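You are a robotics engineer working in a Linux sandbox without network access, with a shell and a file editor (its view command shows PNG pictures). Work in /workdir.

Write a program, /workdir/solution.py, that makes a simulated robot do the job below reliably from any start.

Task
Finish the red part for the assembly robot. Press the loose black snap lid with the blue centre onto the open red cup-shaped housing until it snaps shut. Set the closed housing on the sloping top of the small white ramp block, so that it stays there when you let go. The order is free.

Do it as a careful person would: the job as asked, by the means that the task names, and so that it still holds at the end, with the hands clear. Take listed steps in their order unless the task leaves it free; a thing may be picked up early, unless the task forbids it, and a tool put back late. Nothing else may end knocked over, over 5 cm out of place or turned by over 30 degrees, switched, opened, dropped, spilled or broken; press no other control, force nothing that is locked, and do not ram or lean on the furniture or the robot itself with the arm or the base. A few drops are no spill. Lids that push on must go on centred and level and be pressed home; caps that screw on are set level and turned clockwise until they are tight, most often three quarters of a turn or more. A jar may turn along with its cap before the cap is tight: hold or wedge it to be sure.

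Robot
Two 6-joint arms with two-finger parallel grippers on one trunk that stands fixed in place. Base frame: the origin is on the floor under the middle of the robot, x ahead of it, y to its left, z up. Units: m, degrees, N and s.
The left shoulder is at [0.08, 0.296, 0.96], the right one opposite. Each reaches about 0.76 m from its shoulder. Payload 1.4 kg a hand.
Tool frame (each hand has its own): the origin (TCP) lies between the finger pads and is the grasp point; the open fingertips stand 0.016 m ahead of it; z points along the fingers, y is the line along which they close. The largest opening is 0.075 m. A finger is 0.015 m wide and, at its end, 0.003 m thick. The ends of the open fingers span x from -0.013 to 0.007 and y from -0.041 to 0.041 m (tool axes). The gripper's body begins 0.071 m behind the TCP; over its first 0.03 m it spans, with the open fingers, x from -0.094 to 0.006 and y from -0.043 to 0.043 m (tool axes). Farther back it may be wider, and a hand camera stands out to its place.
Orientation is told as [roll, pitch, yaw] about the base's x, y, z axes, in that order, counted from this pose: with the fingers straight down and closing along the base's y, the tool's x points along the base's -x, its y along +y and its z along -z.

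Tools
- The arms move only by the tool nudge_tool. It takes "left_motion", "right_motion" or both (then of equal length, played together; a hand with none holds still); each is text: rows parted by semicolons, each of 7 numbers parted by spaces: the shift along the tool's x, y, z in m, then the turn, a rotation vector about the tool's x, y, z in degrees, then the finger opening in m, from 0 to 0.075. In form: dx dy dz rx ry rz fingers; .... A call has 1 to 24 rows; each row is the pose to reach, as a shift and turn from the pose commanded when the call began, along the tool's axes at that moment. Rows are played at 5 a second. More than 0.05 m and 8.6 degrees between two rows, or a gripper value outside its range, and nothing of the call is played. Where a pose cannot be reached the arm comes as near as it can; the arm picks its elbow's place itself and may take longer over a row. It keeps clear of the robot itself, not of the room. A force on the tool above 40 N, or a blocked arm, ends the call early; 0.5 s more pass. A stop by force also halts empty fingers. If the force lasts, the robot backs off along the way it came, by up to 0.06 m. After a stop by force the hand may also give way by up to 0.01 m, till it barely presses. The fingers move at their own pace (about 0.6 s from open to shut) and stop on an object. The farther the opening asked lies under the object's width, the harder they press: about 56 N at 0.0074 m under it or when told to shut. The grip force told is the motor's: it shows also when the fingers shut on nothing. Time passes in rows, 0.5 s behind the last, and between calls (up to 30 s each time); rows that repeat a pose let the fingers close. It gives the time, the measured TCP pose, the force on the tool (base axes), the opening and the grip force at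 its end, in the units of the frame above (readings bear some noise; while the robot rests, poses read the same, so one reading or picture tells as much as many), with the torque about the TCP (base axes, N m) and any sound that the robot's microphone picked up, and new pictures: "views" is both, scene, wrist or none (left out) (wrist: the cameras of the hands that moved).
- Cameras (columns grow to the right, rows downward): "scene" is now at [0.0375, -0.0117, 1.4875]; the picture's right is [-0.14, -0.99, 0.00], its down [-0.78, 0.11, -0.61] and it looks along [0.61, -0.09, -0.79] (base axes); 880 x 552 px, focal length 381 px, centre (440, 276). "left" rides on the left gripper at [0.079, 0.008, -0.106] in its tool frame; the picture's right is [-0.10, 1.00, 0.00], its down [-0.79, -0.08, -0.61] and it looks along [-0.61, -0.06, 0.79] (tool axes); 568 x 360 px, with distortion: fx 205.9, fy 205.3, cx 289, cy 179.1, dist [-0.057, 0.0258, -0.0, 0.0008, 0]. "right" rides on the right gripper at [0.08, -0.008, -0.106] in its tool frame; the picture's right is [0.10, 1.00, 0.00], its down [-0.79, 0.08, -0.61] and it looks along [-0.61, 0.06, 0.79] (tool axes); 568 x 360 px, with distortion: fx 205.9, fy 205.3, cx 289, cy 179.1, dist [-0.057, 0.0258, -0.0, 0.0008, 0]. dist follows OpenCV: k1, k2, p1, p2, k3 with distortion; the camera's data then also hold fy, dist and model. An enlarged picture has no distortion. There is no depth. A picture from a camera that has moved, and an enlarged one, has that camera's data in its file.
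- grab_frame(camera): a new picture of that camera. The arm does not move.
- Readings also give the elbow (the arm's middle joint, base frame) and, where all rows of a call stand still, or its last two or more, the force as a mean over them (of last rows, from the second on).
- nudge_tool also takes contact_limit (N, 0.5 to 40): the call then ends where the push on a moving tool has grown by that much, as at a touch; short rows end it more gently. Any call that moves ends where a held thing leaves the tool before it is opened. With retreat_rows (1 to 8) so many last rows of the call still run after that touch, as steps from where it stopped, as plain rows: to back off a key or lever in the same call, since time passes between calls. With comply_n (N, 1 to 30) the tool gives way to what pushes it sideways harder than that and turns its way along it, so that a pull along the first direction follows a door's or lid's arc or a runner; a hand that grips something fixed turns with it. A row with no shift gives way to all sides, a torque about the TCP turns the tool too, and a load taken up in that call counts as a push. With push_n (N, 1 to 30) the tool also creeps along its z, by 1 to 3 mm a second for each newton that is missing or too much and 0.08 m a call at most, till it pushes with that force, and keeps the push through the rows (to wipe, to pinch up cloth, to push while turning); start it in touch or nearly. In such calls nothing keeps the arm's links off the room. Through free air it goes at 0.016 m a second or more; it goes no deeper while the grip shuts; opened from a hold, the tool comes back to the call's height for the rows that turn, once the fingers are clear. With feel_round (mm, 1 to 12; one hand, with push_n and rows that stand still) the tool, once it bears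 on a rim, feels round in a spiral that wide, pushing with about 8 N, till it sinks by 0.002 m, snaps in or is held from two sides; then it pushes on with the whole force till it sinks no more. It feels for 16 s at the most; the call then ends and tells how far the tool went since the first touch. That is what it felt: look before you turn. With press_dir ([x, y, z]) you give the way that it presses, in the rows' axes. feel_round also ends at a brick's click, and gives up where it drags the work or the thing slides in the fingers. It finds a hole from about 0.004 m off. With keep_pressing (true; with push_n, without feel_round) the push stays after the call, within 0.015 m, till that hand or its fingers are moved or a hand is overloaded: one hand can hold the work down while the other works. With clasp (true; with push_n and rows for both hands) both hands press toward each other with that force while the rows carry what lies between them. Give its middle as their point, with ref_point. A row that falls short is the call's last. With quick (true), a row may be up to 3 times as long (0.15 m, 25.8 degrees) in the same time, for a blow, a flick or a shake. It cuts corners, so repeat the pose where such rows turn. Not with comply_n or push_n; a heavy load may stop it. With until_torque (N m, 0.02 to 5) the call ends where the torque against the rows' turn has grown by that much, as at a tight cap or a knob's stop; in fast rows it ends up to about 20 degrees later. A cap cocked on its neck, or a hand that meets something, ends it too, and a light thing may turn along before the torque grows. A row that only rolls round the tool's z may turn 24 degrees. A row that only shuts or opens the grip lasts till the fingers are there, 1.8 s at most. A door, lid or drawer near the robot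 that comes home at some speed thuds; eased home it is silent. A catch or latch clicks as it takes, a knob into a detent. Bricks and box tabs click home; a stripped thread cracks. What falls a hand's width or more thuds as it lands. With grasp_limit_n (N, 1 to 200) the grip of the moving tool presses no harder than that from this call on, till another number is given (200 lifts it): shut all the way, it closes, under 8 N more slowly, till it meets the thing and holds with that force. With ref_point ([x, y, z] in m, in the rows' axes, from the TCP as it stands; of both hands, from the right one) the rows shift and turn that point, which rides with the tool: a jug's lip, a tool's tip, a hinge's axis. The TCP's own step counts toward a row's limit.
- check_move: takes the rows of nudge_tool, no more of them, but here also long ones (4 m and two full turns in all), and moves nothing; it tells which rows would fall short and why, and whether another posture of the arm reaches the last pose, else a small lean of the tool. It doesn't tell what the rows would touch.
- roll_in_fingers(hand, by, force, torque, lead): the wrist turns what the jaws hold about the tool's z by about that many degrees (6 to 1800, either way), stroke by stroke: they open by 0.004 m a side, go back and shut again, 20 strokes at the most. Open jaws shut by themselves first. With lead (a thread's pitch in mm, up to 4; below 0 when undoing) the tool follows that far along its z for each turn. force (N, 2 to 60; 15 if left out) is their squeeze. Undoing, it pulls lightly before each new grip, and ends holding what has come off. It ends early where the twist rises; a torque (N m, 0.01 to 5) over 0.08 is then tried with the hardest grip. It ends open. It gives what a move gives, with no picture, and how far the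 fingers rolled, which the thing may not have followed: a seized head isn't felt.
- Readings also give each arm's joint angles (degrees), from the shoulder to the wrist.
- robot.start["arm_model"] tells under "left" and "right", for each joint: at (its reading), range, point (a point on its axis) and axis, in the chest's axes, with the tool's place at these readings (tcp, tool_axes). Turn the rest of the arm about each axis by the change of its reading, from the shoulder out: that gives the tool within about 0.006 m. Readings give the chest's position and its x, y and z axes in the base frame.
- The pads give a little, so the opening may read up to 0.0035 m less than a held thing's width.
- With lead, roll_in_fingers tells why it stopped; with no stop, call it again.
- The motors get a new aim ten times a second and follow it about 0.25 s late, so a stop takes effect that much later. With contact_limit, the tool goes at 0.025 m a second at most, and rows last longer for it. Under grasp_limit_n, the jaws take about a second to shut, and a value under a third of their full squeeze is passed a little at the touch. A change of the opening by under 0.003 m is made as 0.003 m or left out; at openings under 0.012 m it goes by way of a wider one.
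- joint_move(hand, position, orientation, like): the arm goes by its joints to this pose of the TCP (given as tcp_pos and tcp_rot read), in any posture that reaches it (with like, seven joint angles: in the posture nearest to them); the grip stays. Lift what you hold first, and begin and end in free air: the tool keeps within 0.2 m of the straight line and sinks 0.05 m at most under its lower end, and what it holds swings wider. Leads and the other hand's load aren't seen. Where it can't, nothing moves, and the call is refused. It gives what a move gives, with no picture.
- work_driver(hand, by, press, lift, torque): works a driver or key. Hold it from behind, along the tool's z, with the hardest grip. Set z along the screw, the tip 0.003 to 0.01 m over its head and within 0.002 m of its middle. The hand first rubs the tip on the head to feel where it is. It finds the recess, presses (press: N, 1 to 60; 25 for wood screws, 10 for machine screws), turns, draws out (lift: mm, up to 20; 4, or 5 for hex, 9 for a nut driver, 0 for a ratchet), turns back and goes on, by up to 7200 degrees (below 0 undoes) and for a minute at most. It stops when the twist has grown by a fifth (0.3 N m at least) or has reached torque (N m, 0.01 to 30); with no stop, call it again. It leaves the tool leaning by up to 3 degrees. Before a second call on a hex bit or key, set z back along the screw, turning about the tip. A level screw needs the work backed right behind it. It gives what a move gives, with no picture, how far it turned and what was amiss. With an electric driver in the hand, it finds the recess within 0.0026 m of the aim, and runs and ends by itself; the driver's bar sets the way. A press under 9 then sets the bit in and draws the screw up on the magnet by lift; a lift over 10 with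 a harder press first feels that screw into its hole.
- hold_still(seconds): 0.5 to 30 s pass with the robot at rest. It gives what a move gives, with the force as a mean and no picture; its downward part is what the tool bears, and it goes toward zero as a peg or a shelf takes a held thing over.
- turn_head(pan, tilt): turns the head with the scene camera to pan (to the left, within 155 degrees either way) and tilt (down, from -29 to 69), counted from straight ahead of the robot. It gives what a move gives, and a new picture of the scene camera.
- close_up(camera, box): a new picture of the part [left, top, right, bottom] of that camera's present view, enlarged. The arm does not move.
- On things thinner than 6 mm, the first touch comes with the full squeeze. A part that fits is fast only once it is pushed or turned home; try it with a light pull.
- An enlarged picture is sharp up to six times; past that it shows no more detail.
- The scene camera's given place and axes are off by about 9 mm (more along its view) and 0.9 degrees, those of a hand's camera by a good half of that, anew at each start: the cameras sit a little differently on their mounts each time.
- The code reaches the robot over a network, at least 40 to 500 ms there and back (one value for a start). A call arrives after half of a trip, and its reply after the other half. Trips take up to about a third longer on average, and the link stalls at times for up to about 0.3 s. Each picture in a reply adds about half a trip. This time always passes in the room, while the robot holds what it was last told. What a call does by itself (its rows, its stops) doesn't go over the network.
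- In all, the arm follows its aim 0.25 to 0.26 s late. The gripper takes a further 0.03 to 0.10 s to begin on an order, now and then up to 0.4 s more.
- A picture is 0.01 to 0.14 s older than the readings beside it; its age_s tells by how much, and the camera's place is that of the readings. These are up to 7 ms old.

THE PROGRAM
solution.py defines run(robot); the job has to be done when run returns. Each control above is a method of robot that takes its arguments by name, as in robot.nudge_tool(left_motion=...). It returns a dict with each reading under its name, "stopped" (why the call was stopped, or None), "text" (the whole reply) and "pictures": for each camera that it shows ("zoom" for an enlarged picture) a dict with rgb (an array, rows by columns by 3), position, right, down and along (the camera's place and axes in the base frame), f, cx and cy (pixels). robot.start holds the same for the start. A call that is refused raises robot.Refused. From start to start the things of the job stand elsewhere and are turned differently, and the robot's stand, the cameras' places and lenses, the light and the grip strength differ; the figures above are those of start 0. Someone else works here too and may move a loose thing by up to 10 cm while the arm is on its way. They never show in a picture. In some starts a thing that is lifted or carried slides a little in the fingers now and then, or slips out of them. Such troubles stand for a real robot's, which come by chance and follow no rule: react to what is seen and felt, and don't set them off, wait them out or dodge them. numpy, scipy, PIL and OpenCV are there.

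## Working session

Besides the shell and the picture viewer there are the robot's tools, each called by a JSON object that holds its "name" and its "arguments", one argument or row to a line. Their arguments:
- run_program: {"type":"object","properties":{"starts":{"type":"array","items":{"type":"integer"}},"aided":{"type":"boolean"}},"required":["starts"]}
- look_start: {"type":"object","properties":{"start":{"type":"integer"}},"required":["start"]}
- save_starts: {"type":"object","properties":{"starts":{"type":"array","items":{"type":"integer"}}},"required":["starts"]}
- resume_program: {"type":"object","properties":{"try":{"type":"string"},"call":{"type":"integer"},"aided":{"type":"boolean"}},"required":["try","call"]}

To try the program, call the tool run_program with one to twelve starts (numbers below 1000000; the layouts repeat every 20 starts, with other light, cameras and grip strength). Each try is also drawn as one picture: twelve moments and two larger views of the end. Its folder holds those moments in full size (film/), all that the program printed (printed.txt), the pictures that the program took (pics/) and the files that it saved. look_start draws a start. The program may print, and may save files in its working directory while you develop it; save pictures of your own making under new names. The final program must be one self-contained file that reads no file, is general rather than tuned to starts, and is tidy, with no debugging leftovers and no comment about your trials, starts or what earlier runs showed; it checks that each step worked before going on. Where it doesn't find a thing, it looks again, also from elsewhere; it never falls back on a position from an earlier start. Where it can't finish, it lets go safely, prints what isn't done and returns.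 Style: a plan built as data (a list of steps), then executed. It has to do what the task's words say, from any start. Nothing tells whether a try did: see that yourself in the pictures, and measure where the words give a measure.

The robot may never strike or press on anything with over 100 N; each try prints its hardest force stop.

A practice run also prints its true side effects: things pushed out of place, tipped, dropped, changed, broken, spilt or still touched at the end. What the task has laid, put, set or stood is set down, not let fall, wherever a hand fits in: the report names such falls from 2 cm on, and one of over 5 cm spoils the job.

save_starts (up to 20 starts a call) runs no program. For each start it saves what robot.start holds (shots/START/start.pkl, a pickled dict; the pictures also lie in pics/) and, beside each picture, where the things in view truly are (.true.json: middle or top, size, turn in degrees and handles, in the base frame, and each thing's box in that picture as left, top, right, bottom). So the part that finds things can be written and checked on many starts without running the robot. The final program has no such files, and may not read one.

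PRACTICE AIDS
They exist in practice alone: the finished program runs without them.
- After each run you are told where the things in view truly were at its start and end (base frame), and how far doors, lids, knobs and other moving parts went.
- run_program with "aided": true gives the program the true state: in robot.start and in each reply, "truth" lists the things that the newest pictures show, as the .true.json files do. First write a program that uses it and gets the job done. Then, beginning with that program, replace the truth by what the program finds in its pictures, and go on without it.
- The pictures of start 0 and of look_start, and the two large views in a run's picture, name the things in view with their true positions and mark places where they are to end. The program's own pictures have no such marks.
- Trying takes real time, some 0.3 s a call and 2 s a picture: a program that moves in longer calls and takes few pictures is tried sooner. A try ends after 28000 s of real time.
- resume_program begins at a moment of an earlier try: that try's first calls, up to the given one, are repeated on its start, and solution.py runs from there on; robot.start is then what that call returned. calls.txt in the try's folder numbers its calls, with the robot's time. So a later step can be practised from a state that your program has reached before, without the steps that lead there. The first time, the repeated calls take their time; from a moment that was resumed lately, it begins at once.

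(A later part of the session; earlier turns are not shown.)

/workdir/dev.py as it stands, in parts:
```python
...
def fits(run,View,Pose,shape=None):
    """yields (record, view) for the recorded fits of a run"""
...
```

```bash
cd /workdir
for s in 0 2 3 5 9 14 15 16; do echo == $s; grep "^UNDER\|^PUSH\|^AFTER" -B1 runs/018_start$s/log.txt | grep "^UNDER\|^PUSH\|^AFTER" | cut -c1-130 | head -24; done
```

```text
== 0
UNDER 8.0 housing rtz [0.63 0.19 2.79] ang 0.4 tip in part [0.6 0.2 4.9] g 27.2 skew [ 3.3 -2.9 -1.9]
UNDER 14.0 housing rtz [0.62 0.17 2.76] ang 0.5 tip in part [0.6 0.2 4.9] g 27.3 skew [ 3.2 -3.  -1.9]
UNDER 16.0 housing rtz [0.61 0.15 2.73] ang 0.7 tip in part [0.7 0.2 4.9] g 27.5 skew [ 3.1 -3.  -1.8]
UNDER 18.0 housing rtz [0.63 0.16 2.74] ang 0.7 tip in part [0.7 0.2 4.9] g 27.7 skew [ 3.1 -3.1 -1.8]
UNDER 20.0 housing rtz [ 0.59  0.06 -0.13] ang 0.2 tip in part [0.7 0.2 4.7] g 27.1 skew [ 3.2 -3.1 -1.9]
PUSH 20.0 True
AFTER housing rtz [ 0.66  0.03 -0.02] ang 0.7 tip in part [0.6 0.2 4.8] g 27.0 skew [ 3.5 -3.1 -2. ]
== 2
UNDER 8.0 housing rtz [0.74 0.06 0.99] ang 1.0 tip in part [0.8 0.1 5.3] g 27.9 skew [ 2.   2.2 -1.1]
UNDER 14.0 housing rtz [0.72 0.05 0.37] ang 1.1 tip in part [0.8 0.1 5.3] g 27.8 skew [ 2.   2.  -1.1]
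UNDER 16.0 housing rtz [ 0.81  0.04 -0.32] ang 0.7 tip in part [0.8 0.1 5.3] g 27.8 skew [ 1.9  1.7 -1.1]
PUSH 16.0 True
AFTER housing rtz [ 0.83  0.05 -0.31] ang 0.7 tip in part [0.7 0.1 5.3] g 27.7 skew [ 2.1  0.9 -1.2]
== 3
UNDER 8.0 housing rtz [-0.03 -0.22  3.09] ang 0.8 tip in part [2.  0.5 4.3] g 27.8 skew [ 1.5 -4.6 -0.8]
UNDER 14.0 housing rtz [-0.   -0.2   2.92] ang 1.3 tip in part [2.1 0.5 4.3] g 28.0 skew [ 1.6 -4.8 -0.9]
UNDER 16.0 housing rtz [ 0.04 -0.2   2.83] ang 1.5 tip in part [2.2 0.6 4.3] g 28.3 skew [ 1.5 -4.9 -0.8]
UNDER 18.0 housing rtz [-0.07 -0.17  2.59] ang 2.6 tip in part [2.3 0.6 4.3] g 29.7 skew [ 1.4 -5.  -0.8]
UNDER 20.0 housing rtz [ 0.15 -0.12  2.26] ang 3.5 tip in part [2.3 0.6 4.4] g 30.7 skew [ 1.4 -5.1 -0.8]
UNDER 22.0 housing rtz [0.34 0.01 0.23] ang 0.7 tip in part [2.3 0.6 4.3] g 29.3 skew [ 0.8 -6.1 -0.5]
PUSH 22.0 True
AFTER housing rtz [0.55 0.02 0.05] ang 1.1 tip in part [2.2 0.6 4.3] g 28.4 skew [ 1.1 -6.9 -0.7]
== 5
UNDER 8.0 housing rtz [0.42 0.33 3.01] ang 0.5 tip in part [-0.1 -0.3  5.7] g 27.7 skew [ 0. -3. -0.]
UNDER 14.0 housing rtz [0.41 0.32 3.06] ang 0.5 tip in part [-0.2 -0.3  5.7] g 27.7 skew [-0.1 -3.4  0. ]
UNDER 16.0 housing rtz [0.35 0.27 3.08] ang 0.5 tip in part [-0.1 -0.2  5.7] g 27.8 skew [-0.2 -3.3  0.1]
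UNDER 18.0 housing rtz [0.6  0.33 2.87] ang 0.6 tip in part [-0.1 -0.3  5.7] g 27.8 skew [-0.1 -3.2  0. ]
UNDER 20.0 housing rtz [0.75 0.32 2.77] ang 0.7 tip in part [-0.2 -0.3  5.7] g 27.8 skew [-0.1 -3.2  0. ]
UNDER 22.0 housing rtz [0.33 0.23 2.98] ang 0.6 tip in part [ 0.  -0.1  5.6] g 27.9 skew [-0.3 -3.9  0.2]
PUSH 22.0 False
UNDER 8.0 housing rtz [ 0.49 -0.07  2.71] ang 0.7 tip in part [ 0.  -0.2  5.6] g 27.9 skew [ 0.3 -3.  -0.2]
UNDER 14.0 housing rtz [ 0.47 -0.13  2.74] ang 0.9 tip in part [-0.1 -0.2  5.6] g 28.0 skew [ 0.2 -3.4 -0.1]
UNDER 16.0 housing rtz [ 0.86 -0.07  2.35] ang 1.4 tip in part [-0.1 -0.2  5.6] g 28.2 skew [ 0.5 -3.1 -0.2]
UNDER 18.0 housing rtz [ 0.54 -0.12  2.56] ang 1.4 tip in part [ 0.1 -0.1  5.5] g 28.5 skew [ 0.4 -3.4 -0.2]
UNDER 20.0 housing rtz [ 0.75  0.05 -0.23] ang 1.3 tip in part [-0.  -0.2  5.5] g 27.7 skew [ 0.3 -3.5 -0.1]
PUSH 20.0 True
AFTER housing rtz [ 0.55 -0.01  0.03] ang 0.8 tip in part [ 0.1 -0.1  5.4] g 27.7 skew [-0.3 -3.4  0.2]
== 9
UNDER 8.0 housing rtz [-0.63  1.05  3.07] ang 0.4 tip in part [-0.6 -0.9  3.7] g 27.2 skew [ 2.2 -2.9 -1.2]
UNDER 14.0 housing rtz [0.58 0.39 3.05] ang 0.5 tip in part [-0.6 -0.9  3.6] g 27.2 skew [ 2.  -3.  -1.1]
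UNDER 16.0 housing rtz [0.6  0.38 3.03] ang 0.5 tip in part [-0.6 -0.9  3.6] g 27.1 skew [ 1.9 -3.1 -1.1]
UNDER 18.0 housing rtz [0.75 0.4  2.92] ang 0.5 tip in part [-0.7 -0.9  3.7] g 27.1 skew [ 1.9 -3.2 -1.1]
UNDER 20.0 housing rtz [0.71 0.39 2.9 ] ang 0.6 tip in part [-0.7 -0.9  3.7] g 27.1 skew [ 1.8 -3.2 -1. ]
UNDER 22.0 housing rtz [0.73 0.39 2.84] ang 0.6 tip in part [-0.7 -0.9  3.6] g 27.1 skew [ 1.8 -3.3 -1.1]
UNDER 24.0 housing rtz [0.57 0.36 2.94] ang 0.8 tip in part [-0.6 -0.9  3.6] g 27.1 skew [ 1.7 -3.9 -1. ]
PUSH 24.0 False
UNDER 8.0 housing rtz [ 0.91 -0.49  3.21] ang 0.4 tip in part [-0.7 -0.9  3.7] g 27.0 skew [ 2.2 -3.  -1.3]
UNDER 14.0 housing rtz [ 0.9  -0.46  2.87] ang 1.4 tip in part [-0.7 -0.9  3.6] g 26.8 skew [ 2.8 -3.8 -1.5]
UNDER 16.0 housing rtz [ 0.94 -0.49  2.8 ] ang 1.6 tip in part [-0.8 -0.9  3.6] g 26.4 skew [ 2.6 -3.7 -1.4]
UNDER 18.0 housing rtz [ 1.01 -0.47  2.72] ang 1.7 tip in part [-0.9 -1.   3.6] g 26.0 skew [ 2.5 -3.6 -1.4]
UNDER 20.0 housing rtz [ 0.8  -0.47  2.78] ang 1.7 tip in part [-0.7 -0.9  3.5] g 25.8 skew [ 2.3 -3.3 -1.3]
UNDER 22.0 housing rtz [ 0.75 -0.46  2.75] ang 1.9 tip in part [-0.7 -0.9  3.5] g 25.7 skew [ 2.3 -3.5 -1.3]
UNDER 24.0 housing rtz [ 0.75 -0.46  2.68] ang 2.2 tip in part [-0.7 -0.9  3.4] g 25.7 skew [ 2.3 -3.7 -1.3]
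PUSH 24.0 False
UNDER 8.0 housing rtz [-0.84  0.4   2.99] ang 0.5 tip in part [-0.9 -0.9  3.5] g 25.3 skew [ 2.1 -2.9 -1.2]
UNDER 14.0 housing rtz [0.28 0.3  2.94] ang 0.4 tip in part [-0.9 -0.9  3.4] g 25.3 skew [ 2.  -3.2 -1.2]
UNDER 16.0 housing rtz [0.32 0.3  3.01] ang 0.4 tip in part [-0.8 -0.9  3.4] g 25.3 skew [ 1.9 -3.1 -1.1]
UNDER 18.0 housing rtz [0.32 0.31 3.05] ang 0.5 tip in part [-0.8 -0.9  3.4] g 25.3 skew [ 1.8 -3.3 -1.1]
UNDER 20.0 housing rtz [0.42 0.31 3.02] ang 0.7 tip in part [-0.8 -0.9  3.4] g 25.3 skew [ 1.7 -3.3 -1.1]
UNDER 22.0 housing rtz [0.72 0.33 2.83] ang 0.7 tip in part [-0.8 -0.9  3.4] g 25.2 skew [ 1.8 -3.2 -1.1]
UNDER 24.0 housing rtz [0.56 0.31 2.93] ang 0.9 tip in part [-0.8 -0.9  3.4] g 25.3 skew [ 1.7 -3.7 -1. ]
PUSH 24.0 False
== 14
UNDER 8.0 housing rtz [0.26 0.62 3.27] ang 0.4 tip in part [ 1.3 -0.9  4.1] g 27.1 skew [-1.7  1.5  0.9]
UNDER 14.0 housing rtz [0.34 0.6  3.11] ang 0.6 tip in part [ 1.2 -0.8  4.1] g 27.3 skew [-1.8  1.2  1. ]
UNDER 16.0 housing rtz [0.03 0.62 3.23] ang 0.7 tip in part [ 1.3 -1.   3.9] g 27.0 skew [-1.9  1.   1. ]
UNDER 18.0 housing rtz [0.2  0.58 3.01] ang 1.1 tip in part [ 1.2 -0.9  4. ] g 26.3 skew [-1.9  1.2  1. ]
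UNDER 20.0 housing rtz [0.13 0.58 3.05] ang 1.2 tip in part [ 1.2 -0.9  3.9] g 26.2 skew [-1.7  1.1  0.9]
UNDER 22.0 housing rtz [0.05 0.56 3.02] ang 1.4 tip in part [ 1.3 -1.   3.9] g 26.1 skew [-1.8  1.   1. ]
PUSH 22.0 False
UNDER 8.0 housing rtz [-0.07  0.09  0.95] ang 0.6 tip in part [ 1.4 -1.1  3.8] g 25.9 skew [-1.4  1.5  0.8]
UNDER 14.0 housing rtz [0.1  0.03 0.67] ang 0.4 tip in part [ 1.2 -0.9  3.9] g 25.7 skew [-1.6  1.3  0.8]
UNDER 16.0 housing rtz [ 0.4  -0.01 -0.12] ang 0.2 tip in part [ 1.  -0.7  3.9] g 25.7 skew [-1.5  1.4  0.8]
PUSH 16.0 True
AFTER housing rtz [0.19 0.02 0.11] ang 1.0 tip in part [ 1.1 -0.8  3.8] g 25.2 skew [-1.5  1.3  0.8]
== 15
== 16
UNDER 8.0 housing rtz [-1.02 -0.92  3.2 ] ang 0.8 tip in part [-0.9 -0.1  5.4] g 26.5 skew [-1.1  1.6  0.5]
UNDER 14.0 housing rtz [-0.85 -0.96  3.08] ang 0.6 tip in part [-0.9 -0.1  5.3] g 26.3 skew [-1.1  1.5  0.5]
UNDER 16.0 housing rtz [-0.9  -0.97  3.18] ang 0.8 tip in part [-0.8 -0.1  5.2] g 26.5 skew [-1.   1.4  0.5]
UNDER 18.0 housing rtz [-0.78 -1.    3.11] ang 0.5 tip in part [-0.8 -0.1  5.3] g 26.3 skew [-1.   1.3  0.5]
UNDER 20.0 housing rtz [-0.6  -0.99  2.92] ang 0.7 tip in part [-0.9 -0.   5.3] g 26.0 skew [-0.9  1.3  0.4]
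UNDER 22.0 housing rtz [-0.18 -0.58  3.  ] ang 0.9 tip in part [-0.8 -0.1  5.2] g 26.0 skew [-0.8  1.1  0.4]
UNDER 24.0 housing rtz [-0.06 -0.49  2.89] ang 1.2 tip in part [-0.8 -0.1  5.2] g 25.9 skew [-0.8  0.8  0.4]
UNDER 26.0 housing rtz [ 0.11 -0.45  2.82] ang 1.3 tip in part [-0.9 -0.   5.3] g 25.6 skew [-0.8  0.3  0.4]
PUSH 26.0 False
UNDER 8.0 housing rtz [0.6  0.04 0.98] ang 0.4 tip in part [-1.1 -0.   5.3] g 25.4 skew [-1.2  1.5  0.5]
UNDER 14.0 housing rtz [0.54 0.04 0.29] ang 0.3 tip in part [-1.  -0.   5.3] g 25.4 skew [-1.2  1.4  0.5]
UNDER 16.0 housing rtz [0.57 0.04 0.21] ang 0.3 tip in part [-1.  -0.   5.3] g 25.4 skew [-1.2  1.3  0.6]
UNDER 18.0 housing rtz [ 0.66 -0.01 -0.34] ang 0.3 tip in part [-1.1 -0.   5.3] g 25.0 skew [-1.2  1.   0.5]
PUSH 18.0 True
AFTER housing rtz [ 0.59  0.01 -0.23] ang 1.6 tip in part [-1.  -0.   5.3] g 24.5 skew [-0.9  0.8  0.4]
```

```bash
cd /workdir && grep "^SIGHT\|^PUSH\|^TROUBLE\|^GRIPM" runs/018_start9/log.txt | cut -c1-110 | head -70
```

```text
GRIPMISS [ 0.3 -0.4 -5. ]
GRIPMISS [1.4 0.1 1.3]
GRIPMISS [-2.5 -1.3 -1.9]
GRIPMISS [1.5 0.4 0.8]
SIGHT housing rtz [ 1.85 -0.15 17.73] ang 0.7 tip in part [-0.8 -1.   3.7] g 27.3 skew [ 2.2 -2.4 -1.2]
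SIGHT housing rtz [-0.4   1.03  7.96] ang 0.3 tip in part [-0.6 -0.9  3.6] g 27.3 skew [ 2.3 -2.5 -1.3]
SIGHT housing rtz [-0.74  1.04  3.23] ang 0.4 tip in part [-0.6 -0.9  3.6] g 27.3 skew [ 2.3 -2.7 -1.3]
PUSH 24.0 False
SIGHT housing rtz [0.51 0.26 2.99] ang 0.6 tip in part [-0.6 -0.9  3.6] g 27.2 skew [ 2.2 -2.7 -1.2]
SIGHT housing rtz [-0.4   0.2   8.52] ang 0.7 tip in part [-0.7 -0.9  3.6] g 27.2 skew [ 2.4 -2.5 -1.3]
SIGHT housing rtz [ 2.6  -0.45  7.44] ang 0.2 tip in part [-0.7 -0.9  3.6] g 27.2 skew [ 2.3 -2.6 -1.3]
SIGHT housing rtz [ 1.88 -0.46 15.31] ang 0.6 tip in part [-0.8 -1.   3.7] g 27.2 skew [ 2.3 -2.3 -1.3]
SIGHT housing rtz [-2.79 -0.35 11.52] ang 0.1 tip in part [-0.6 -0.9  3.6] g 27.2 skew [ 2.3 -2.5 -1.3]
SIGHT housing rtz [-1.41 -0.37  8.05] ang 0.2 tip in part [-0.7 -0.9  3.6] g 27.2 skew [ 2.4 -2.3 -1.3]
SIGHT housing rtz [ 0.67 -0.42 12.65] ang 0.2 tip in part [-0.7 -0.9  3.6] g 27.2 skew [ 2.4 -2.4 -1.3]
SIGHT housing rtz [ 0.79 -0.45  3.31] ang 0.8 tip in part [-0.6 -0.9  3.6] g 27.2 skew [ 2.3 -2.5 -1.3]
PUSH 24.0 False
SIGHT housing rtz [ 0.45 -0.22  2.78] ang 1.4 tip in part [-0.8 -0.9  3.4] g 25.8 skew [ 2.4 -2.6 -1.3]
SIGHT housing rtz [ 0.8  -0.07 13.22] ang 1.9 tip in part [-0.8 -0.9  3.5] g 25.9 skew [ 2.3 -2.4 -1.3]
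SIGHT housing rtz [-0.88  1.83 10.88] ang 0.4 tip in part [-0.8 -0.9  3.4] g 25.9 skew [ 2.4 -2.6 -1.3]
SIGHT housing rtz [ 0.23 -0.21  7.93] ang 0.2 tip in part [-0.8 -0.9  3.5] g 25.8 skew [ 2.3 -2.7 -1.3]
SIGHT housing rtz [ 2.05 -0.74  3.28] ang 0.2 tip in part [-0.8 -0.9  3.4] g 25.8 skew [ 2.3 -2.7 -1.3]
SIGHT housing rtz [ 1.53 -0.79  7.51] ang 0.5 tip in part [-0.8 -0.9  3.5] g 25.8 skew [ 2.3 -2.4 -1.3]
SIGHT housing rtz [ 0.37 -0.6   9.51] ang 0.3 tip in part [-0.8 -0.9  3.5] g 25.8 skew [ 2.2 -2.5 -1.2]
SIGHT housing rtz [ 1.52 -0.53  3.4 ] ang 0.1 tip in part [-0.8 -0.9  3.5] g 25.8 skew [ 2.3 -2.7 -1.3]
SIGHT housing rtz [ 1.55 -0.26 11.7 ] ang 0.7 tip in part [-0.8 -0.9  3.5] g 25.8 skew [ 2.3 -2.6 -1.3]
SIGHT housing rtz [ 0.82 -0.14 11.6 ] ang 0.6 tip in part [-0.9 -0.9  3.5] g 25.8 skew [ 2.4 -2.5 -1.3]
SIGHT housing rtz [ 2.43 -0.12  3.35] ang 0.1 tip in part [-0.8 -0.9  3.4] g 25.6 skew [ 2.3 -2.6 -1.3]
SIGHT housing rtz [-1.22  0.2  11.03] ang 1.3 tip in part [-0.9 -0.9  3.5] g 25.3 skew [ 2.3 -2.5 -1.3]
SIGHT housing rtz [ 1.76  0.17 11.61] ang 0.4 tip in part [-0.9 -0.9  3.5] g 25.3 skew [ 2.3 -2.3 -1.3]
SIGHT housing rtz [-0.62  0.27  8.66] ang 0.0 tip in part [-0.8 -0.9  3.4] g 25.4 skew [ 2.4 -2.5 -1.3]
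SIGHT housing rtz [-1.04  0.37  3.09] ang 0.4 tip in part [-0.8 -0.9  3.4] g 25.3 skew [ 2.2 -2.8 -1.2]
PUSH 24.0 False
SIGHT housing rtz [0.3  0.05 3.27] ang 0.6 tip in part [-0.7 -0.9  3.4] g 25.3 skew [ 2.3 -2.8 -1.3]
SIGHT housing rtz [ 1.08  0.45 10.94] ang 0.6 tip in part [-0.8 -0.9  3.4] g 25.4 skew [ 2.4 -2.2 -1.3]
SIGHT housing rtz [1.01 0.83 8.54] ang 0.3 tip in part [-0.8 -0.9  3.4] g 25.3 skew [ 2.3 -2.3 -1.3]
SIGHT housing rtz [2.32 1.   3.22] ang 0.0 tip in part [-0.9 -0.9  3.4] g 25.3 skew [ 2.3 -2.6 -1.3]
SIGHT housing rtz [ 2.95  0.91 10.53] ang 0.5 tip in part [-0.9 -0.9  3.4] g 25.3 skew [ 2.3 -2.3 -1.3]
SIGHT housing rtz [ 1.42  1.04 11.21] ang 0.5 tip in part [-1.  -1.   3.5] g 25.3 skew [ 2.3 -2.3 -1.3]
SIGHT housing rtz [ 0.46  1.04 11.25] ang 0.1 tip in part [-0.8 -0.9  3.4] g 25.3 skew [ 2.4 -2.4 -1.3]
SIGHT housing rtz [1.39 0.98 3.31] ang 0.1 tip in part [-0.9 -0.9  3.4] g 25.3 skew [ 2.3 -2.6 -1.3]
SIGHT housing rtz [2.02 1.01 8.64] ang 0.7 tip in part [-0.9 -0.9  3.4] g 25.3 skew [ 2.3 -2.4 -1.3]
SIGHT housing rtz [-0.01  1.04 11.2 ] ang 0.1 tip in part [-0.7 -0.9  3.3] g 25.3 skew [ 2.4 -2.3 -1.3]
SIGHT housing rtz [0.83 0.99 3.21] ang 0.5 tip in part [-0.9 -0.9  3.4] g 25.2 skew [ 2.4 -2.6 -1.3]
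PUSH 24.0 False
SIGHT housing rtz [ 0.57 -0.    2.98] ang 1.4 tip in part [-0.9 -0.9  3.3] g 24.3 skew [ 2.3 -2.7 -1.3]
SIGHT housing rtz [2.64 0.27 8.09] ang 1.6 tip in part [-0.9 -0.9  3.3] g 24.3 skew [ 2.3 -2.3 -1.3]
TROUBLE the lid does not come down on the middle of the housing
GRIPMISS [-0.   1.2 -4.3]
GRIPMISS [0.9 1.8 0.9]
SIGHT housing rtz [ 1.06 -0.4  17.02] ang 1.4 tip in part [-1.  -0.5  3.5] g 26.5 skew [ 2.4 -2.1 -1.3]
SIGHT housing rtz [-0.81  0.98 14.44] ang 0.5 tip in part [-0.6 -0.3  3.3] g 26.6 skew [ 2.4 -2.3 -1.3]
SIGHT housing rtz [-0.69  0.86  3.44] ang 0.2 tip in part [-0.6 -0.4  3.3] g 26.5 skew [ 2.3 -2.7 -1.3]
PUSH 22.0 False
SIGHT housing rtz [0.35 0.2  3.08] ang 0.9 tip in part [-0.8 -0.4  3.4] g 26.5 skew [ 2.3 -2.7 -1.3]
SIGHT housing rtz [ 1.43 -0.17 11.08] ang 1.2 tip in part [-0.8 -0.4  3.4] g 26.6 skew [ 2.4 -2.4 -1.3]
SIGHT housing rtz [ 0.45 -1.68  8.53] ang 0.1 tip in part [-0.5 -0.3  3.3] g 26.6 skew [ 2.3 -2.3 -1.3]
SIGHT housing rtz [ 1.72  0.44 12.14] ang 0.5 tip in part [-0.9 -0.5  3.5] g 26.5 skew [ 2.3 -2.2 -1.3]
SIGHT housing rtz [ 0.98  0.38 12.75] ang 0.3 tip in part [-0.9 -0.5  3.5] g 26.6 skew [ 2.4 -2.3 -1.3]
SIGHT housing rtz [1.36 0.15 3.59] ang 0.2 tip in part [-0.9 -0.4  3.4] g 26.5 skew [ 2.3 -2.6 -1.3]
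PUSH 22.0 False
SIGHT housing rtz [ 0.31 -0.03  2.69] ang 0.7 tip in part [-0.9 -0.5  3.4] g 26.0 skew [ 2.2 -2.6 -1.3]
SIGHT housing rtz [ 1.67 -0.32  9.95] ang 1.3 tip in part [-0.9 -0.4  3.4] g 26.1 skew [ 2.4 -2.4 -1.3]
SIGHT housing rtz [-0.36 -0.36 13.22] ang 0.5 tip in part [-0.9 -0.5  3.4] g 26.1 skew [ 2.3 -2.5 -1.3]
SIGHT housing rtz [ 0.2  -0.01  2.26] ang 0.6 tip in part [-0.7 -0.4  3.3] g 26.1 skew [ 2.2 -2.8 -1.3]
PUSH 16.0 True
GRIPMISS [-0.5 -0.3 -6.4]
GRIPMISS [ 0.7 -1.3  7.4]
GRIPMISS [-0.7 -0.1 -3.4]
GRIPMISS [-0.9 -1.1 -2.1]
```

```bash
cd /workdir; ls; wc -l *.py; cat mk.sh; cat job.py
```

```text
V.py
arm.py
dbg.py
dev.py
exp.py
exp_lid.py
geo1.py
geo2.py
geo3.py
geo4.py
geo5.py
geo6.py
geo7.py
grid.py
hand.py
id1.py
id2.py
id3.py
job.py
kin.py
mk.sh
old
parts.py
pics
plot.py
ramp_fits.pkl
runs
shots
solution.py
start0
t1.py
t2.py
t3.py
t4.py
t5.py
view
vis.py
xlib.py
  1151 V.py
    76 arm.py
    48 dbg.py
    30 dev.py
    72 exp.py
    66 exp_lid.py
    41 geo1.py
    41 geo2.py
    23 geo3.py
    46 geo4.py
     8 geo5.py
    38 geo6.py
    29 geo7.py
    16 grid.py
   229 hand.py
    33 id1.py
    12 id2.py
     9 id3.py
   426 job.py
    34 kin.py
   116 parts.py
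    17 plot.py
  1212 solution.py
    19 t1.py
    12 t2.py
    19 t3.py
    20 t4.py
    18 t5.py
   317 vis.py
    41 xlib.py
  4219 total
# debug build; `sh mk.sh final` strips the DBG lines
if [ "$1" = final ]; then cat vis.py parts.py arm.py hand.py job.py | grep -v '^ *DBG' > solution.py
else cat vis.py parts.py arm.py hand.py dbg.py job.py > solution.py; fi
cat vis.py parts.py arm.py hand.py job.py | grep -v '^ *DBG' > V.py


# ---------------------------------------------------------------- choosing how to hold a part

SEAT = {HOUSING: Pose(UP * LID_HOME * MM), SPOT: Pose((0, 0, 0)),
        RAMP: Pose(MM * np.array([1.0, -3.0, ramp_top(1.0)]), turn((0, RAMP_SLOPE, 0)))}
GRIP_HEIGHT = {LID: 0.0046, HOUSING: 0.011, CLOSED: 0.012}      # of the fingertips above the part's foot
TILTS = (28, 31, 25, 34, 22, 37, 40, 43, 46, 49)
SWINGS = (0, 10, -10, 20, -20, 30, -30, 45, -45)
SNAP_FORCE = 22.0
AMPLE_ROOM = 0.015


def gaps(points, radii, others):
    """For each of the other parts, how near these balls come to it."""
    return [((pose.inverse() @ points @ shape.hull[:, :3].T + shape.hull[:, 3]).max(1) - radii).min()
            for shape, pose in others]


def parts_but(places, part):
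    return [(shape, pose) for shape, pose in places.items() if shape not in (part, SPOT)]


def stance(hand, place, grip, others, margin, force=0.0):
    """The best way round to hold a part at that place: a cost, and the tool's pose (None if there is no way)."""
    arm, (points, radii) = hand.arm, hand_balls(READY)
    heading = arm.heading(place.p) - np.degrees(np.arctan2(-grip.R[0, 1], grip.R[1, 1]))
    options = []
    for swing in SWINGS:
        tool = Pose(place.p, turn_onto(UP, place.axis) @ turn(UP * (heading + swing))) @ grip
        rooms = np.array(gaps(tool @ points, radii, others) + [(tool @ points[-1])[2] - radii[-1] - BENCH_Z])
        if rooms.min() > 0:
            options.append((abs(swing) / 15 + 400 * np.maximum(AMPLE_ROOM - rooms, 0).sum(), tool))
    for cost, tool in sorted(options, key=lambda option: option[0]):
        joints = hand.joints_for(tool.shifted(arm.outward(place.p) * margin + UP * 0.015))
        if joints is not None and arm.stray(joints, arm.lag_for(joints, tool.R @ TIP, -UP * force)) < LONGEST_LAG:
            return cost, tool
    return np.inf, None


def grasp_for(hand, part, onto, places, margin):
    """The grasp that suits both the part's place and its seat: a cost, and the tool's pose (or None)."""
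    others, best = parts_but(places, part), (np.inf, None)
    for tilt in TILTS:
        bias = abs(tilt - TILTS[0]) / 8
        if bias < best[0]:
            R = tool_turn(0, tilt)
            grip = Pose(UP * GRIP_HEIGHT[part] - R @ TIP, R)
            cost, tool = stance(hand, places[part], grip, others, margin)
            if tool:
                cost += stance(hand, places[onto] @ SEAT[onto], grip, others, margin, SNAP_FORCE * (part is LID))[0]
            if cost + bias < best[0]:
                best = cost + bias, tool
    return best


# ---------------------------------------------------------------- the job

Step = namedtuple("Step", "action hand part onto", defaults=(None, None))

ROUNDS = 10
TRAVEL_HEIGHT = 0.075
CARRY_HEIGHT = {LID: 0.038, HOUSING: 0.02, CLOSED: 0.02}
GRIP_SLACK = {LID: 0.0012, HOUSING: 0.003, CLOSED: 0.003}
LANDING = {HOUSING: (0.0014, 0.0015, 0.004), RAMP: (0.0022, 0.001, 0.003)}     # off centre, aimed gap, widest gap
HEAD_AIMS = ((5, 50), (25, 50), (-20, 50), (5, 62))
PUSHES = (8, 6, 2, 2, 2, 2, 2, 2)


class Job:
    def __init__(self, robot):
        self.robot = robot
        self.head = Eye(robot)
        self.hands = [Hand(robot, side) for side in ("left", "right")]
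        self.places = {}
        self.snapped = False
        self.margin = 0.012

    @property
    def body(self):
        return CLOSED if self.snapped else HOUSING

    def seat(self, onto):
        return self.places[onto] @ SEAT[onto]

    def on_ramp(self, tolerance):
        if CLOSED not in self.places:
            return False
        seat, housing = self.seat(RAMP), self.places[CLOSED]
        return np.linalg.norm(housing.p - seat.p) < tolerance and angle_between(housing.axis, seat.axis) < 8

    # -------- looking

    def viewpoints(self):
        for pan, tilt in HEAD_AIMS:
            self.head.whole = self.head.take(self.robot.turn_head(pan=pan, tilt=tilt))
            yield self.head
        self.robot.turn_head(pan=HEAD_AIMS[0][0], tilt=HEAD_AIMS[0][1])
        for hand in self.hands:
            for heading in (10, -30):
                hand.travel(hand.arm.station(heading, 0.34, 10))
                hand.overview()
                yield hand
            self.park(hand)

    def survey(self):
        """Parks the arms and finds the parts, from one viewpoint after another."""
        wanted = (RAMP, CLOSED) if self.snapped else (RAMP, HOUSING, LID)
        earlier, self.places = self.places, {}
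        for hand in self.hands:
            self.park(hand)
        for eye in self.viewpoints():
            for part in wanted:
                if part not in self.places:
                    self.find(eye, part, earlier.get(part))
            if len(self.places) == len(wanted):
                for hand in self.hands:
                    self.park(hand)
                self.head.overview()
                return
        missing = " and the ".join(NAME[part] for part in wanted if part not in self.places)
        self.places = earlier
        raise Trouble(f"the {missing} cannot be seen")

    def find(self, eye, part, earlier):
        """Looks closely at each likely place; the height of what a part stands on gives its range."""
        guesses = patches(eye.whole, part)[:4]
        if part is RAMP and earlier and all(np.linalg.norm(guess.p - earlier.p) > 0.03 for guess in guesses):
            guesses.append(Pose((*earlier.p[:2], BENCH_Z)))
        under = {LID: HOUSING, CLOSED: RAMP}.get(part)
        if under in self.places:
            on_top = self.seat(under)
            shown = eye.whole.at_height(eye.whole.project(on_top @ (UP * PATCH[part][1])), BENCH_Z + PATCH[part][1])
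            guesses = [on_top if np.linalg.norm((guess.p - shown)[:2]) < 0.03 else guess for guess in guesses]
        best = GOOD_FIT[part]
        for guess in guesses:
            view = eye.close_up(guess @ part.cloud, 0.03)
            seen, share = eye.spot(view, part, guess, 0.03, any_turn=part is RAMP)
            if share >= best:
                place = view.at_height(view.project(seen.p), guess.p[2])
                best, self.places[part] = share, Pose(place, turn_onto(seen.axis, guess.axis) @ seen.R)

    def hiding(self, hand, part):
        """The parts that may stand in front of this one, as the hand's camera sees them."""
        def distance(pose):
            return np.linalg.norm(pose.p - hand.whole.pose.p)

        things = [(shape, pose) for shape, pose in parts_but(self.places, part)
                  if shape is not hand.load and 0.06 < distance(pose) < distance(self.places[part]) - 0.03]
        return things + ([(hand.load, hand.pose @ hand.held)] if hand.load else [])

    def refind(self, hand, part, radius, view=None):
        guess = self.places[part]
        view = view or hand.close_up(guess @ part.cloud, radius)
        seen, share = hand.spot(view, part, guess, radius, self.hiding(hand, part))
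        if share < GOOD_FIT[part]:
            raise Trouble(f"the {NAME[part]} is not where it was")
        self.places[part] = hand.level_by(seen, guess.axis)

    def arrive(self, hand, part):
        """Takes the first close look at a part; what the estimate was off by, the others are off by too."""
        guess = self.places[part]
        self.refind(hand, part, 0.035)
        error = self.places[part].p - guess.p
        if np.linalg.norm(error) > 0.04:
            raise Trouble(f"the {NAME[part]} has been moved")
        for other in self.places:
            if other is not part:
                self.places[other] = self.places[other].shifted(error)

    def check_load(self, hand, view=None):
        """Sees how the load sits in the fingers now."""
        shape, guess = LID_TOP if hand.load is LID else hand.load, hand.pose @ hand.held
        seen, share = hand.spot(view or hand.close_up(guess @ shape.cloud, 0.008), shape, guess, 0.008)
        if share < FAIR_FIT:
            raise Trouble(f"the {NAME[hand.load]} has shifted in the fingers")
        hand.held = hand.pose.inverse() @ seen

    def sight(self, hand, onto):
        """How far the load is from its seat, from one picture of both."""
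        points = np.vstack([self.places[onto] @ onto.cloud, hand.pose @ hand.held @ hand.load.cloud])
        view = hand.close_up(points, 0.005)
        self.check_load(hand, view)
        self.refind(hand, onto, 0.008, view)
        DBGSIGHT(self, hand, onto)
        return (hand.pose @ hand.held).p - self.seat(onto).p

    # -------- planning

    def transfers(self, places):
        """The best hand for each transfer that is still to do, or None where no hand can do one of them."""
        moves = []
        for part, onto in ((CLOSED, RAMP),) if self.snapped else ((LID, HOUSING), (CLOSED, RAMP)):
            costs = [grasp_for(hand, part, onto, places, self.margin)[0] + 10 * hand.arm.reach(places[onto].p)
                     for hand in self.hands]
            if min(costs) == np.inf:
                return None
            moves.append((self.hands[np.argmin(costs)], part, onto))
            places = {CLOSED: places[onto], RAMP: places[RAMP]}
        return moves

    def free_spots(self, hands):
        """Bare places on the bench, well clear of the parts, the handiest for these hands first."""
        others = parts_but(self.places, None)
        spots = [spot for spot in bare_places(self.head.whole)
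                 if all(np.linalg.norm(spot.p - pose.p) > 0.09 for _, pose in others)]
        return sorted(spots, key=lambda spot: max(hand.arm.reach(spot.p) for hand in hands))

    def transfers_by_way_of_a_spot(self):
        """The same, after the housing has been moved to where both hands reach it well."""
        for spot in self.free_spots(self.hands)[:10]:
            self.places[SPOT] = spot
            costs = [grasp_for(hand, self.body, SPOT, self.places, self.margin)[0] for hand in self.hands]
            rest = min(costs) < np.inf and self.transfers({**self.places, self.body: spot})
            if rest:
                return [(self.hands[np.argmin(costs)], self.body, SPOT), *rest]
        return None

    def plan(self):
        """The steps that are still to do."""
        if self.on_ramp(0.015):
            return []
        for self.margin in (self.margin, 0.0):
            moves = self.transfers(self.places) or self.transfers_by_way_of_a_spot()
            if moves:
                break
        else:
            raise Trouble("the parts are out of reach")
        finish = {SPOT: self.set_down, HOUSING: self.press_home, RAMP: self.set_on_ramp}
        steps = []
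        for hand, part, onto in moves:
            if steps and steps[-1].hand is not hand:
                steps.append(Step(self.park, steps[-1].hand))
            steps += [Step(self.pick, hand, part, onto), Step(finish[onto], hand, part, onto)]
        return steps

    # -------- moves that the steps share

    def rise(self, hand):
        short = BENCH_Z + TRAVEL_HEIGHT - hand.tip[2]
        if short > 0.008:
            hand.travel(hand.pose.shifted(UP * short))

    def reachable(self, choice, what):
        if choice[1] is None:
            self.margin += 0.01
            raise Trouble(f"the {what} is hard to reach")
        return choice[1]

    def seated(self, hand, onto):
        """The tool's pose with the load on its seat."""
        choice = stance(hand, self.seat(onto), hand.held.inverse(), parts_but(self.places, hand.load), 0.002)
        return self.reachable(choice, NAME[onto])

    def carry(self, hand, onto, rise):
        """Takes the load to above its seat, as low as the parts on the way allow."""
        goal, others = self.seated(hand, onto).shifted(UP * rise), parts_but(self.places, hand.load)
        points, radii = hand_balls(hand.width)
        foot = hand.held @ hand.load.cloud[::6]
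        points, radii = np.vstack([points, foot]), np.r_[radii, np.zeros(len(foot))]
        for height in self.places[RAMP].p[2] + np.arange(CARRY_HEIGHT[hand.load], 0.07, 0.005):
            start, end = (pose.shifted(UP * max(height - (pose @ hand.held).p[2], least))
                          for pose, least in ((hand.pose, 0.012), (goal, 0.0)))
            if all(min(gaps(start.toward(end, part) @ points, radii, others)) > 0.01 for part in np.linspace(0, 1, 15)):
                break
        hand.travel(start, stride=0.012)
        self.check_load(hand)
        hand.travel(end, stride=0.02)
        self.check_load(hand)

    def landings(self, hand, onto):
        """Lowers the load to its seat, anew after each miss; yields whenever it is there and well centred."""
        off_centre, aimed_gap, widest_gap = LANDING[onto]
        self.arrive(hand, onto)
        hand.travel(self.seated(hand, onto).shifted(UP * 0.018), stride=0.012)
        self.sight(hand, onto)
        for _ in range(16):
            seat = self.seat(onto)
            R = turn_onto((hand.pose @ hand.held).axis, seat.axis) @ hand.pose.R
            hand.go(Pose(seat.p + UP * 0.01 - R @ hand.held.p, R), near=0.003, stride=0.01)
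            miss = self.sight(hand, onto)
            for _ in range(4):
                if np.linalg.norm(miss[:2]) > off_centre:
                    break
                if miss[2] < widest_gap:
                    yield
                    miss = self.sight(hand, onto)
                    break
                hand.sink(miss[2] - aimed_gap)
                miss = self.sight(hand, onto)
            if miss[2] < 0.006:
                hand.sink(-0.007)
                self.sight(hand, onto)
        raise Trouble(f"the {NAME[hand.load]} does not come down on the middle of the {NAME[onto]}")

    def push(self, hand):
        """Presses the lid harder and harder, as far as the arm can; tells whether it has snapped home."""
        point, pushed = (hand.pose @ hand.held).p, 0.0
        hand.sounds.clear()
        try:
            for force in PUSHES:
                more = hand.arm.lag_for(hand.joints, point - hand.pose.p, -UP * force)
                if hand.arm.stray(hand.joints, hand.lag + more) > LONGEST_LAG:
                    break
                hand.lean_on(point, -UP * force)
                pushed += force
                DBGSIGHT2(self, hand, HOUSING, f"UNDER {pushed}")
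                if any("snap" in sound for sound in hand.sounds):
                    break
            hand.lean_on(point, UP * pushed)
        finally:
            self.snapped = any("snap" in sound for sound in hand.sounds)
        DBGSAY("PUSH", pushed, self.snapped)
        return self.snapped

    def release(self, hand, part, place):
        """Opens the fingers, draws them back, and sees that the part has stayed."""
        self.places[part] = place
        hand.ease()
        hand.set_fingers(READY)
        hand.travel(hand.pose.shifted(-0.04 * hand.pose.axis), stride=0.012)
        self.refind(hand, part, 0.015)

    # -------- the steps

    def park(self, hand, *_):
        home = hand.arm.station(40, 0.25, 0)
        if np.linalg.norm(home.p - hand.pose.p) > 0.03:
            self.rise(hand)
            hand.opening = WIDE
            hand.travel(home)

    def pick(self, hand, part, onto):
        def grasp(margin):
            return self.reachable(grasp_for(hand, part, onto, self.places, margin), NAME[part])

        over = part.cloud[:, 2].max() - GRIP_HEIGHT[part]
        self.rise(hand)
        hand.opening = WIDE
        hand.travel(grasp(0.0).shifted(UP * (over + 0.045)))
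        if not hand.knows_camera:
            hand.find_fingertips()
        self.arrive(hand, part)
        grip = self.places[part].inverse() @ grasp(0.003)
        hand.opening = READY
        hand.travel(self.places[part] @ grip.shifted(UP * (over + 0.012)), stride=0.015)
        self.refind(hand, part, 0.015)
        hand.go(self.places[part] @ grip.shifted(UP * 0.004), stride=0.01)
        for _ in range(10):
            self.refind(hand, part, 0.008)
            miss = self.places[part] @ (UP * GRIP_HEIGHT[part]) - hand.tip
            DBGSAY("GRIPMISS", (miss * 1000).round(1))
            if np.linalg.norm(miss[:2]) < 0.002 and abs(miss[2]) < GRIP_SLACK[part]:
                break
            hand.creep(miss, least=np.array([0.001, 0.8 * GRIP_SLACK[part], 0.001]))
        else:
            raise Trouble(f"the fingers do not settle round the {NAME[part]}")
        hand.set_fingers(SHUT)
        if not hand.grips:
            raise Trouble(f"the fingers missed the {NAME[part]}")
        hand.load, hand.held = part, hand.pose.inverse() @ self.places[part]
        self.check_load(hand)

    def set_down(self, hand, part, onto):
        self.carry(hand, onto, 0.018)
        hand.touch_down()
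        self.check_load(hand)
        self.release(hand, part, Pose((hand.pose @ hand.held).p))

    def press_home(self, hand, part, onto):
        self.carry(hand, onto, 0.02)
        for _ in self.landings(hand, onto):
            if self.push(hand):
                break
        DBGSIGHT2(self, hand, onto, 'AFTER')
        del self.places[LID]
        self.release(hand, CLOSED, self.places.pop(HOUSING))

    def set_on_ramp(self, hand, part, onto):
        self.carry(hand, onto, 0.03)
        next(self.landings(hand, onto))
        self.release(hand, part, hand.pose @ hand.held)
        DBGSAY("ONRAMP", ((self.seat(RAMP).inverse() @ self.places[CLOSED].p) * 1000).round(1))
        if not self.on_ramp(0.012):
            raise Trouble("the closed housing has not stayed on the ramp")

    # -------- after a failed step

    def let_go(self, hand):
        """Puts down whatever the hand still holds, on a free spot if there is one, and opens the fingers."""
        if hand.load and hand.grips and not (hand.load is LID and self.snapped):
            try:
                hand.ease()
                self.head.overview()
                for spot in self.free_spots([hand])[:1]:
                    self.places[SPOT] = Pose((*spot.p[:2], self.places[RAMP].p[2]))
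                    self.set_down(hand, hand.load, SPOT)
            except Trouble:
                pass
            if hand.load and hand.grips:
                hand.touch_down()
        hand.load = None
        if hand.opening == SHUT and hand.width > 0.005:
            hand.ease()
            hand.set_fingers(READY)


def run(robot):
    job = Job(robot)
    for _ in range(ROUNDS):
        try:
            for hand in job.hands:
                job.let_go(hand)
            job.survey()
            plan = job.plan()
            DBGSAY("PLAN", [(s.action.__name__, s.hand.name, NAME.get(s.part), NAME.get(s.onto)) for s in plan])
            if not plan:
                print("Done: the lid is snapped shut and the housing stands on the ramp.")
                return
            for action, hand, part, onto in plan:
                DBGSAY("STEP", action.__name__, hand.name, NAME.get(part), NAME.get(onto))
                action(hand, part, onto)
        except (Trouble, robot.Refused) as trouble:
            DBGSAY("TROUBLE", trouble)
            print(f"Trying again: {trouble}.")
    print("Not done.")
```

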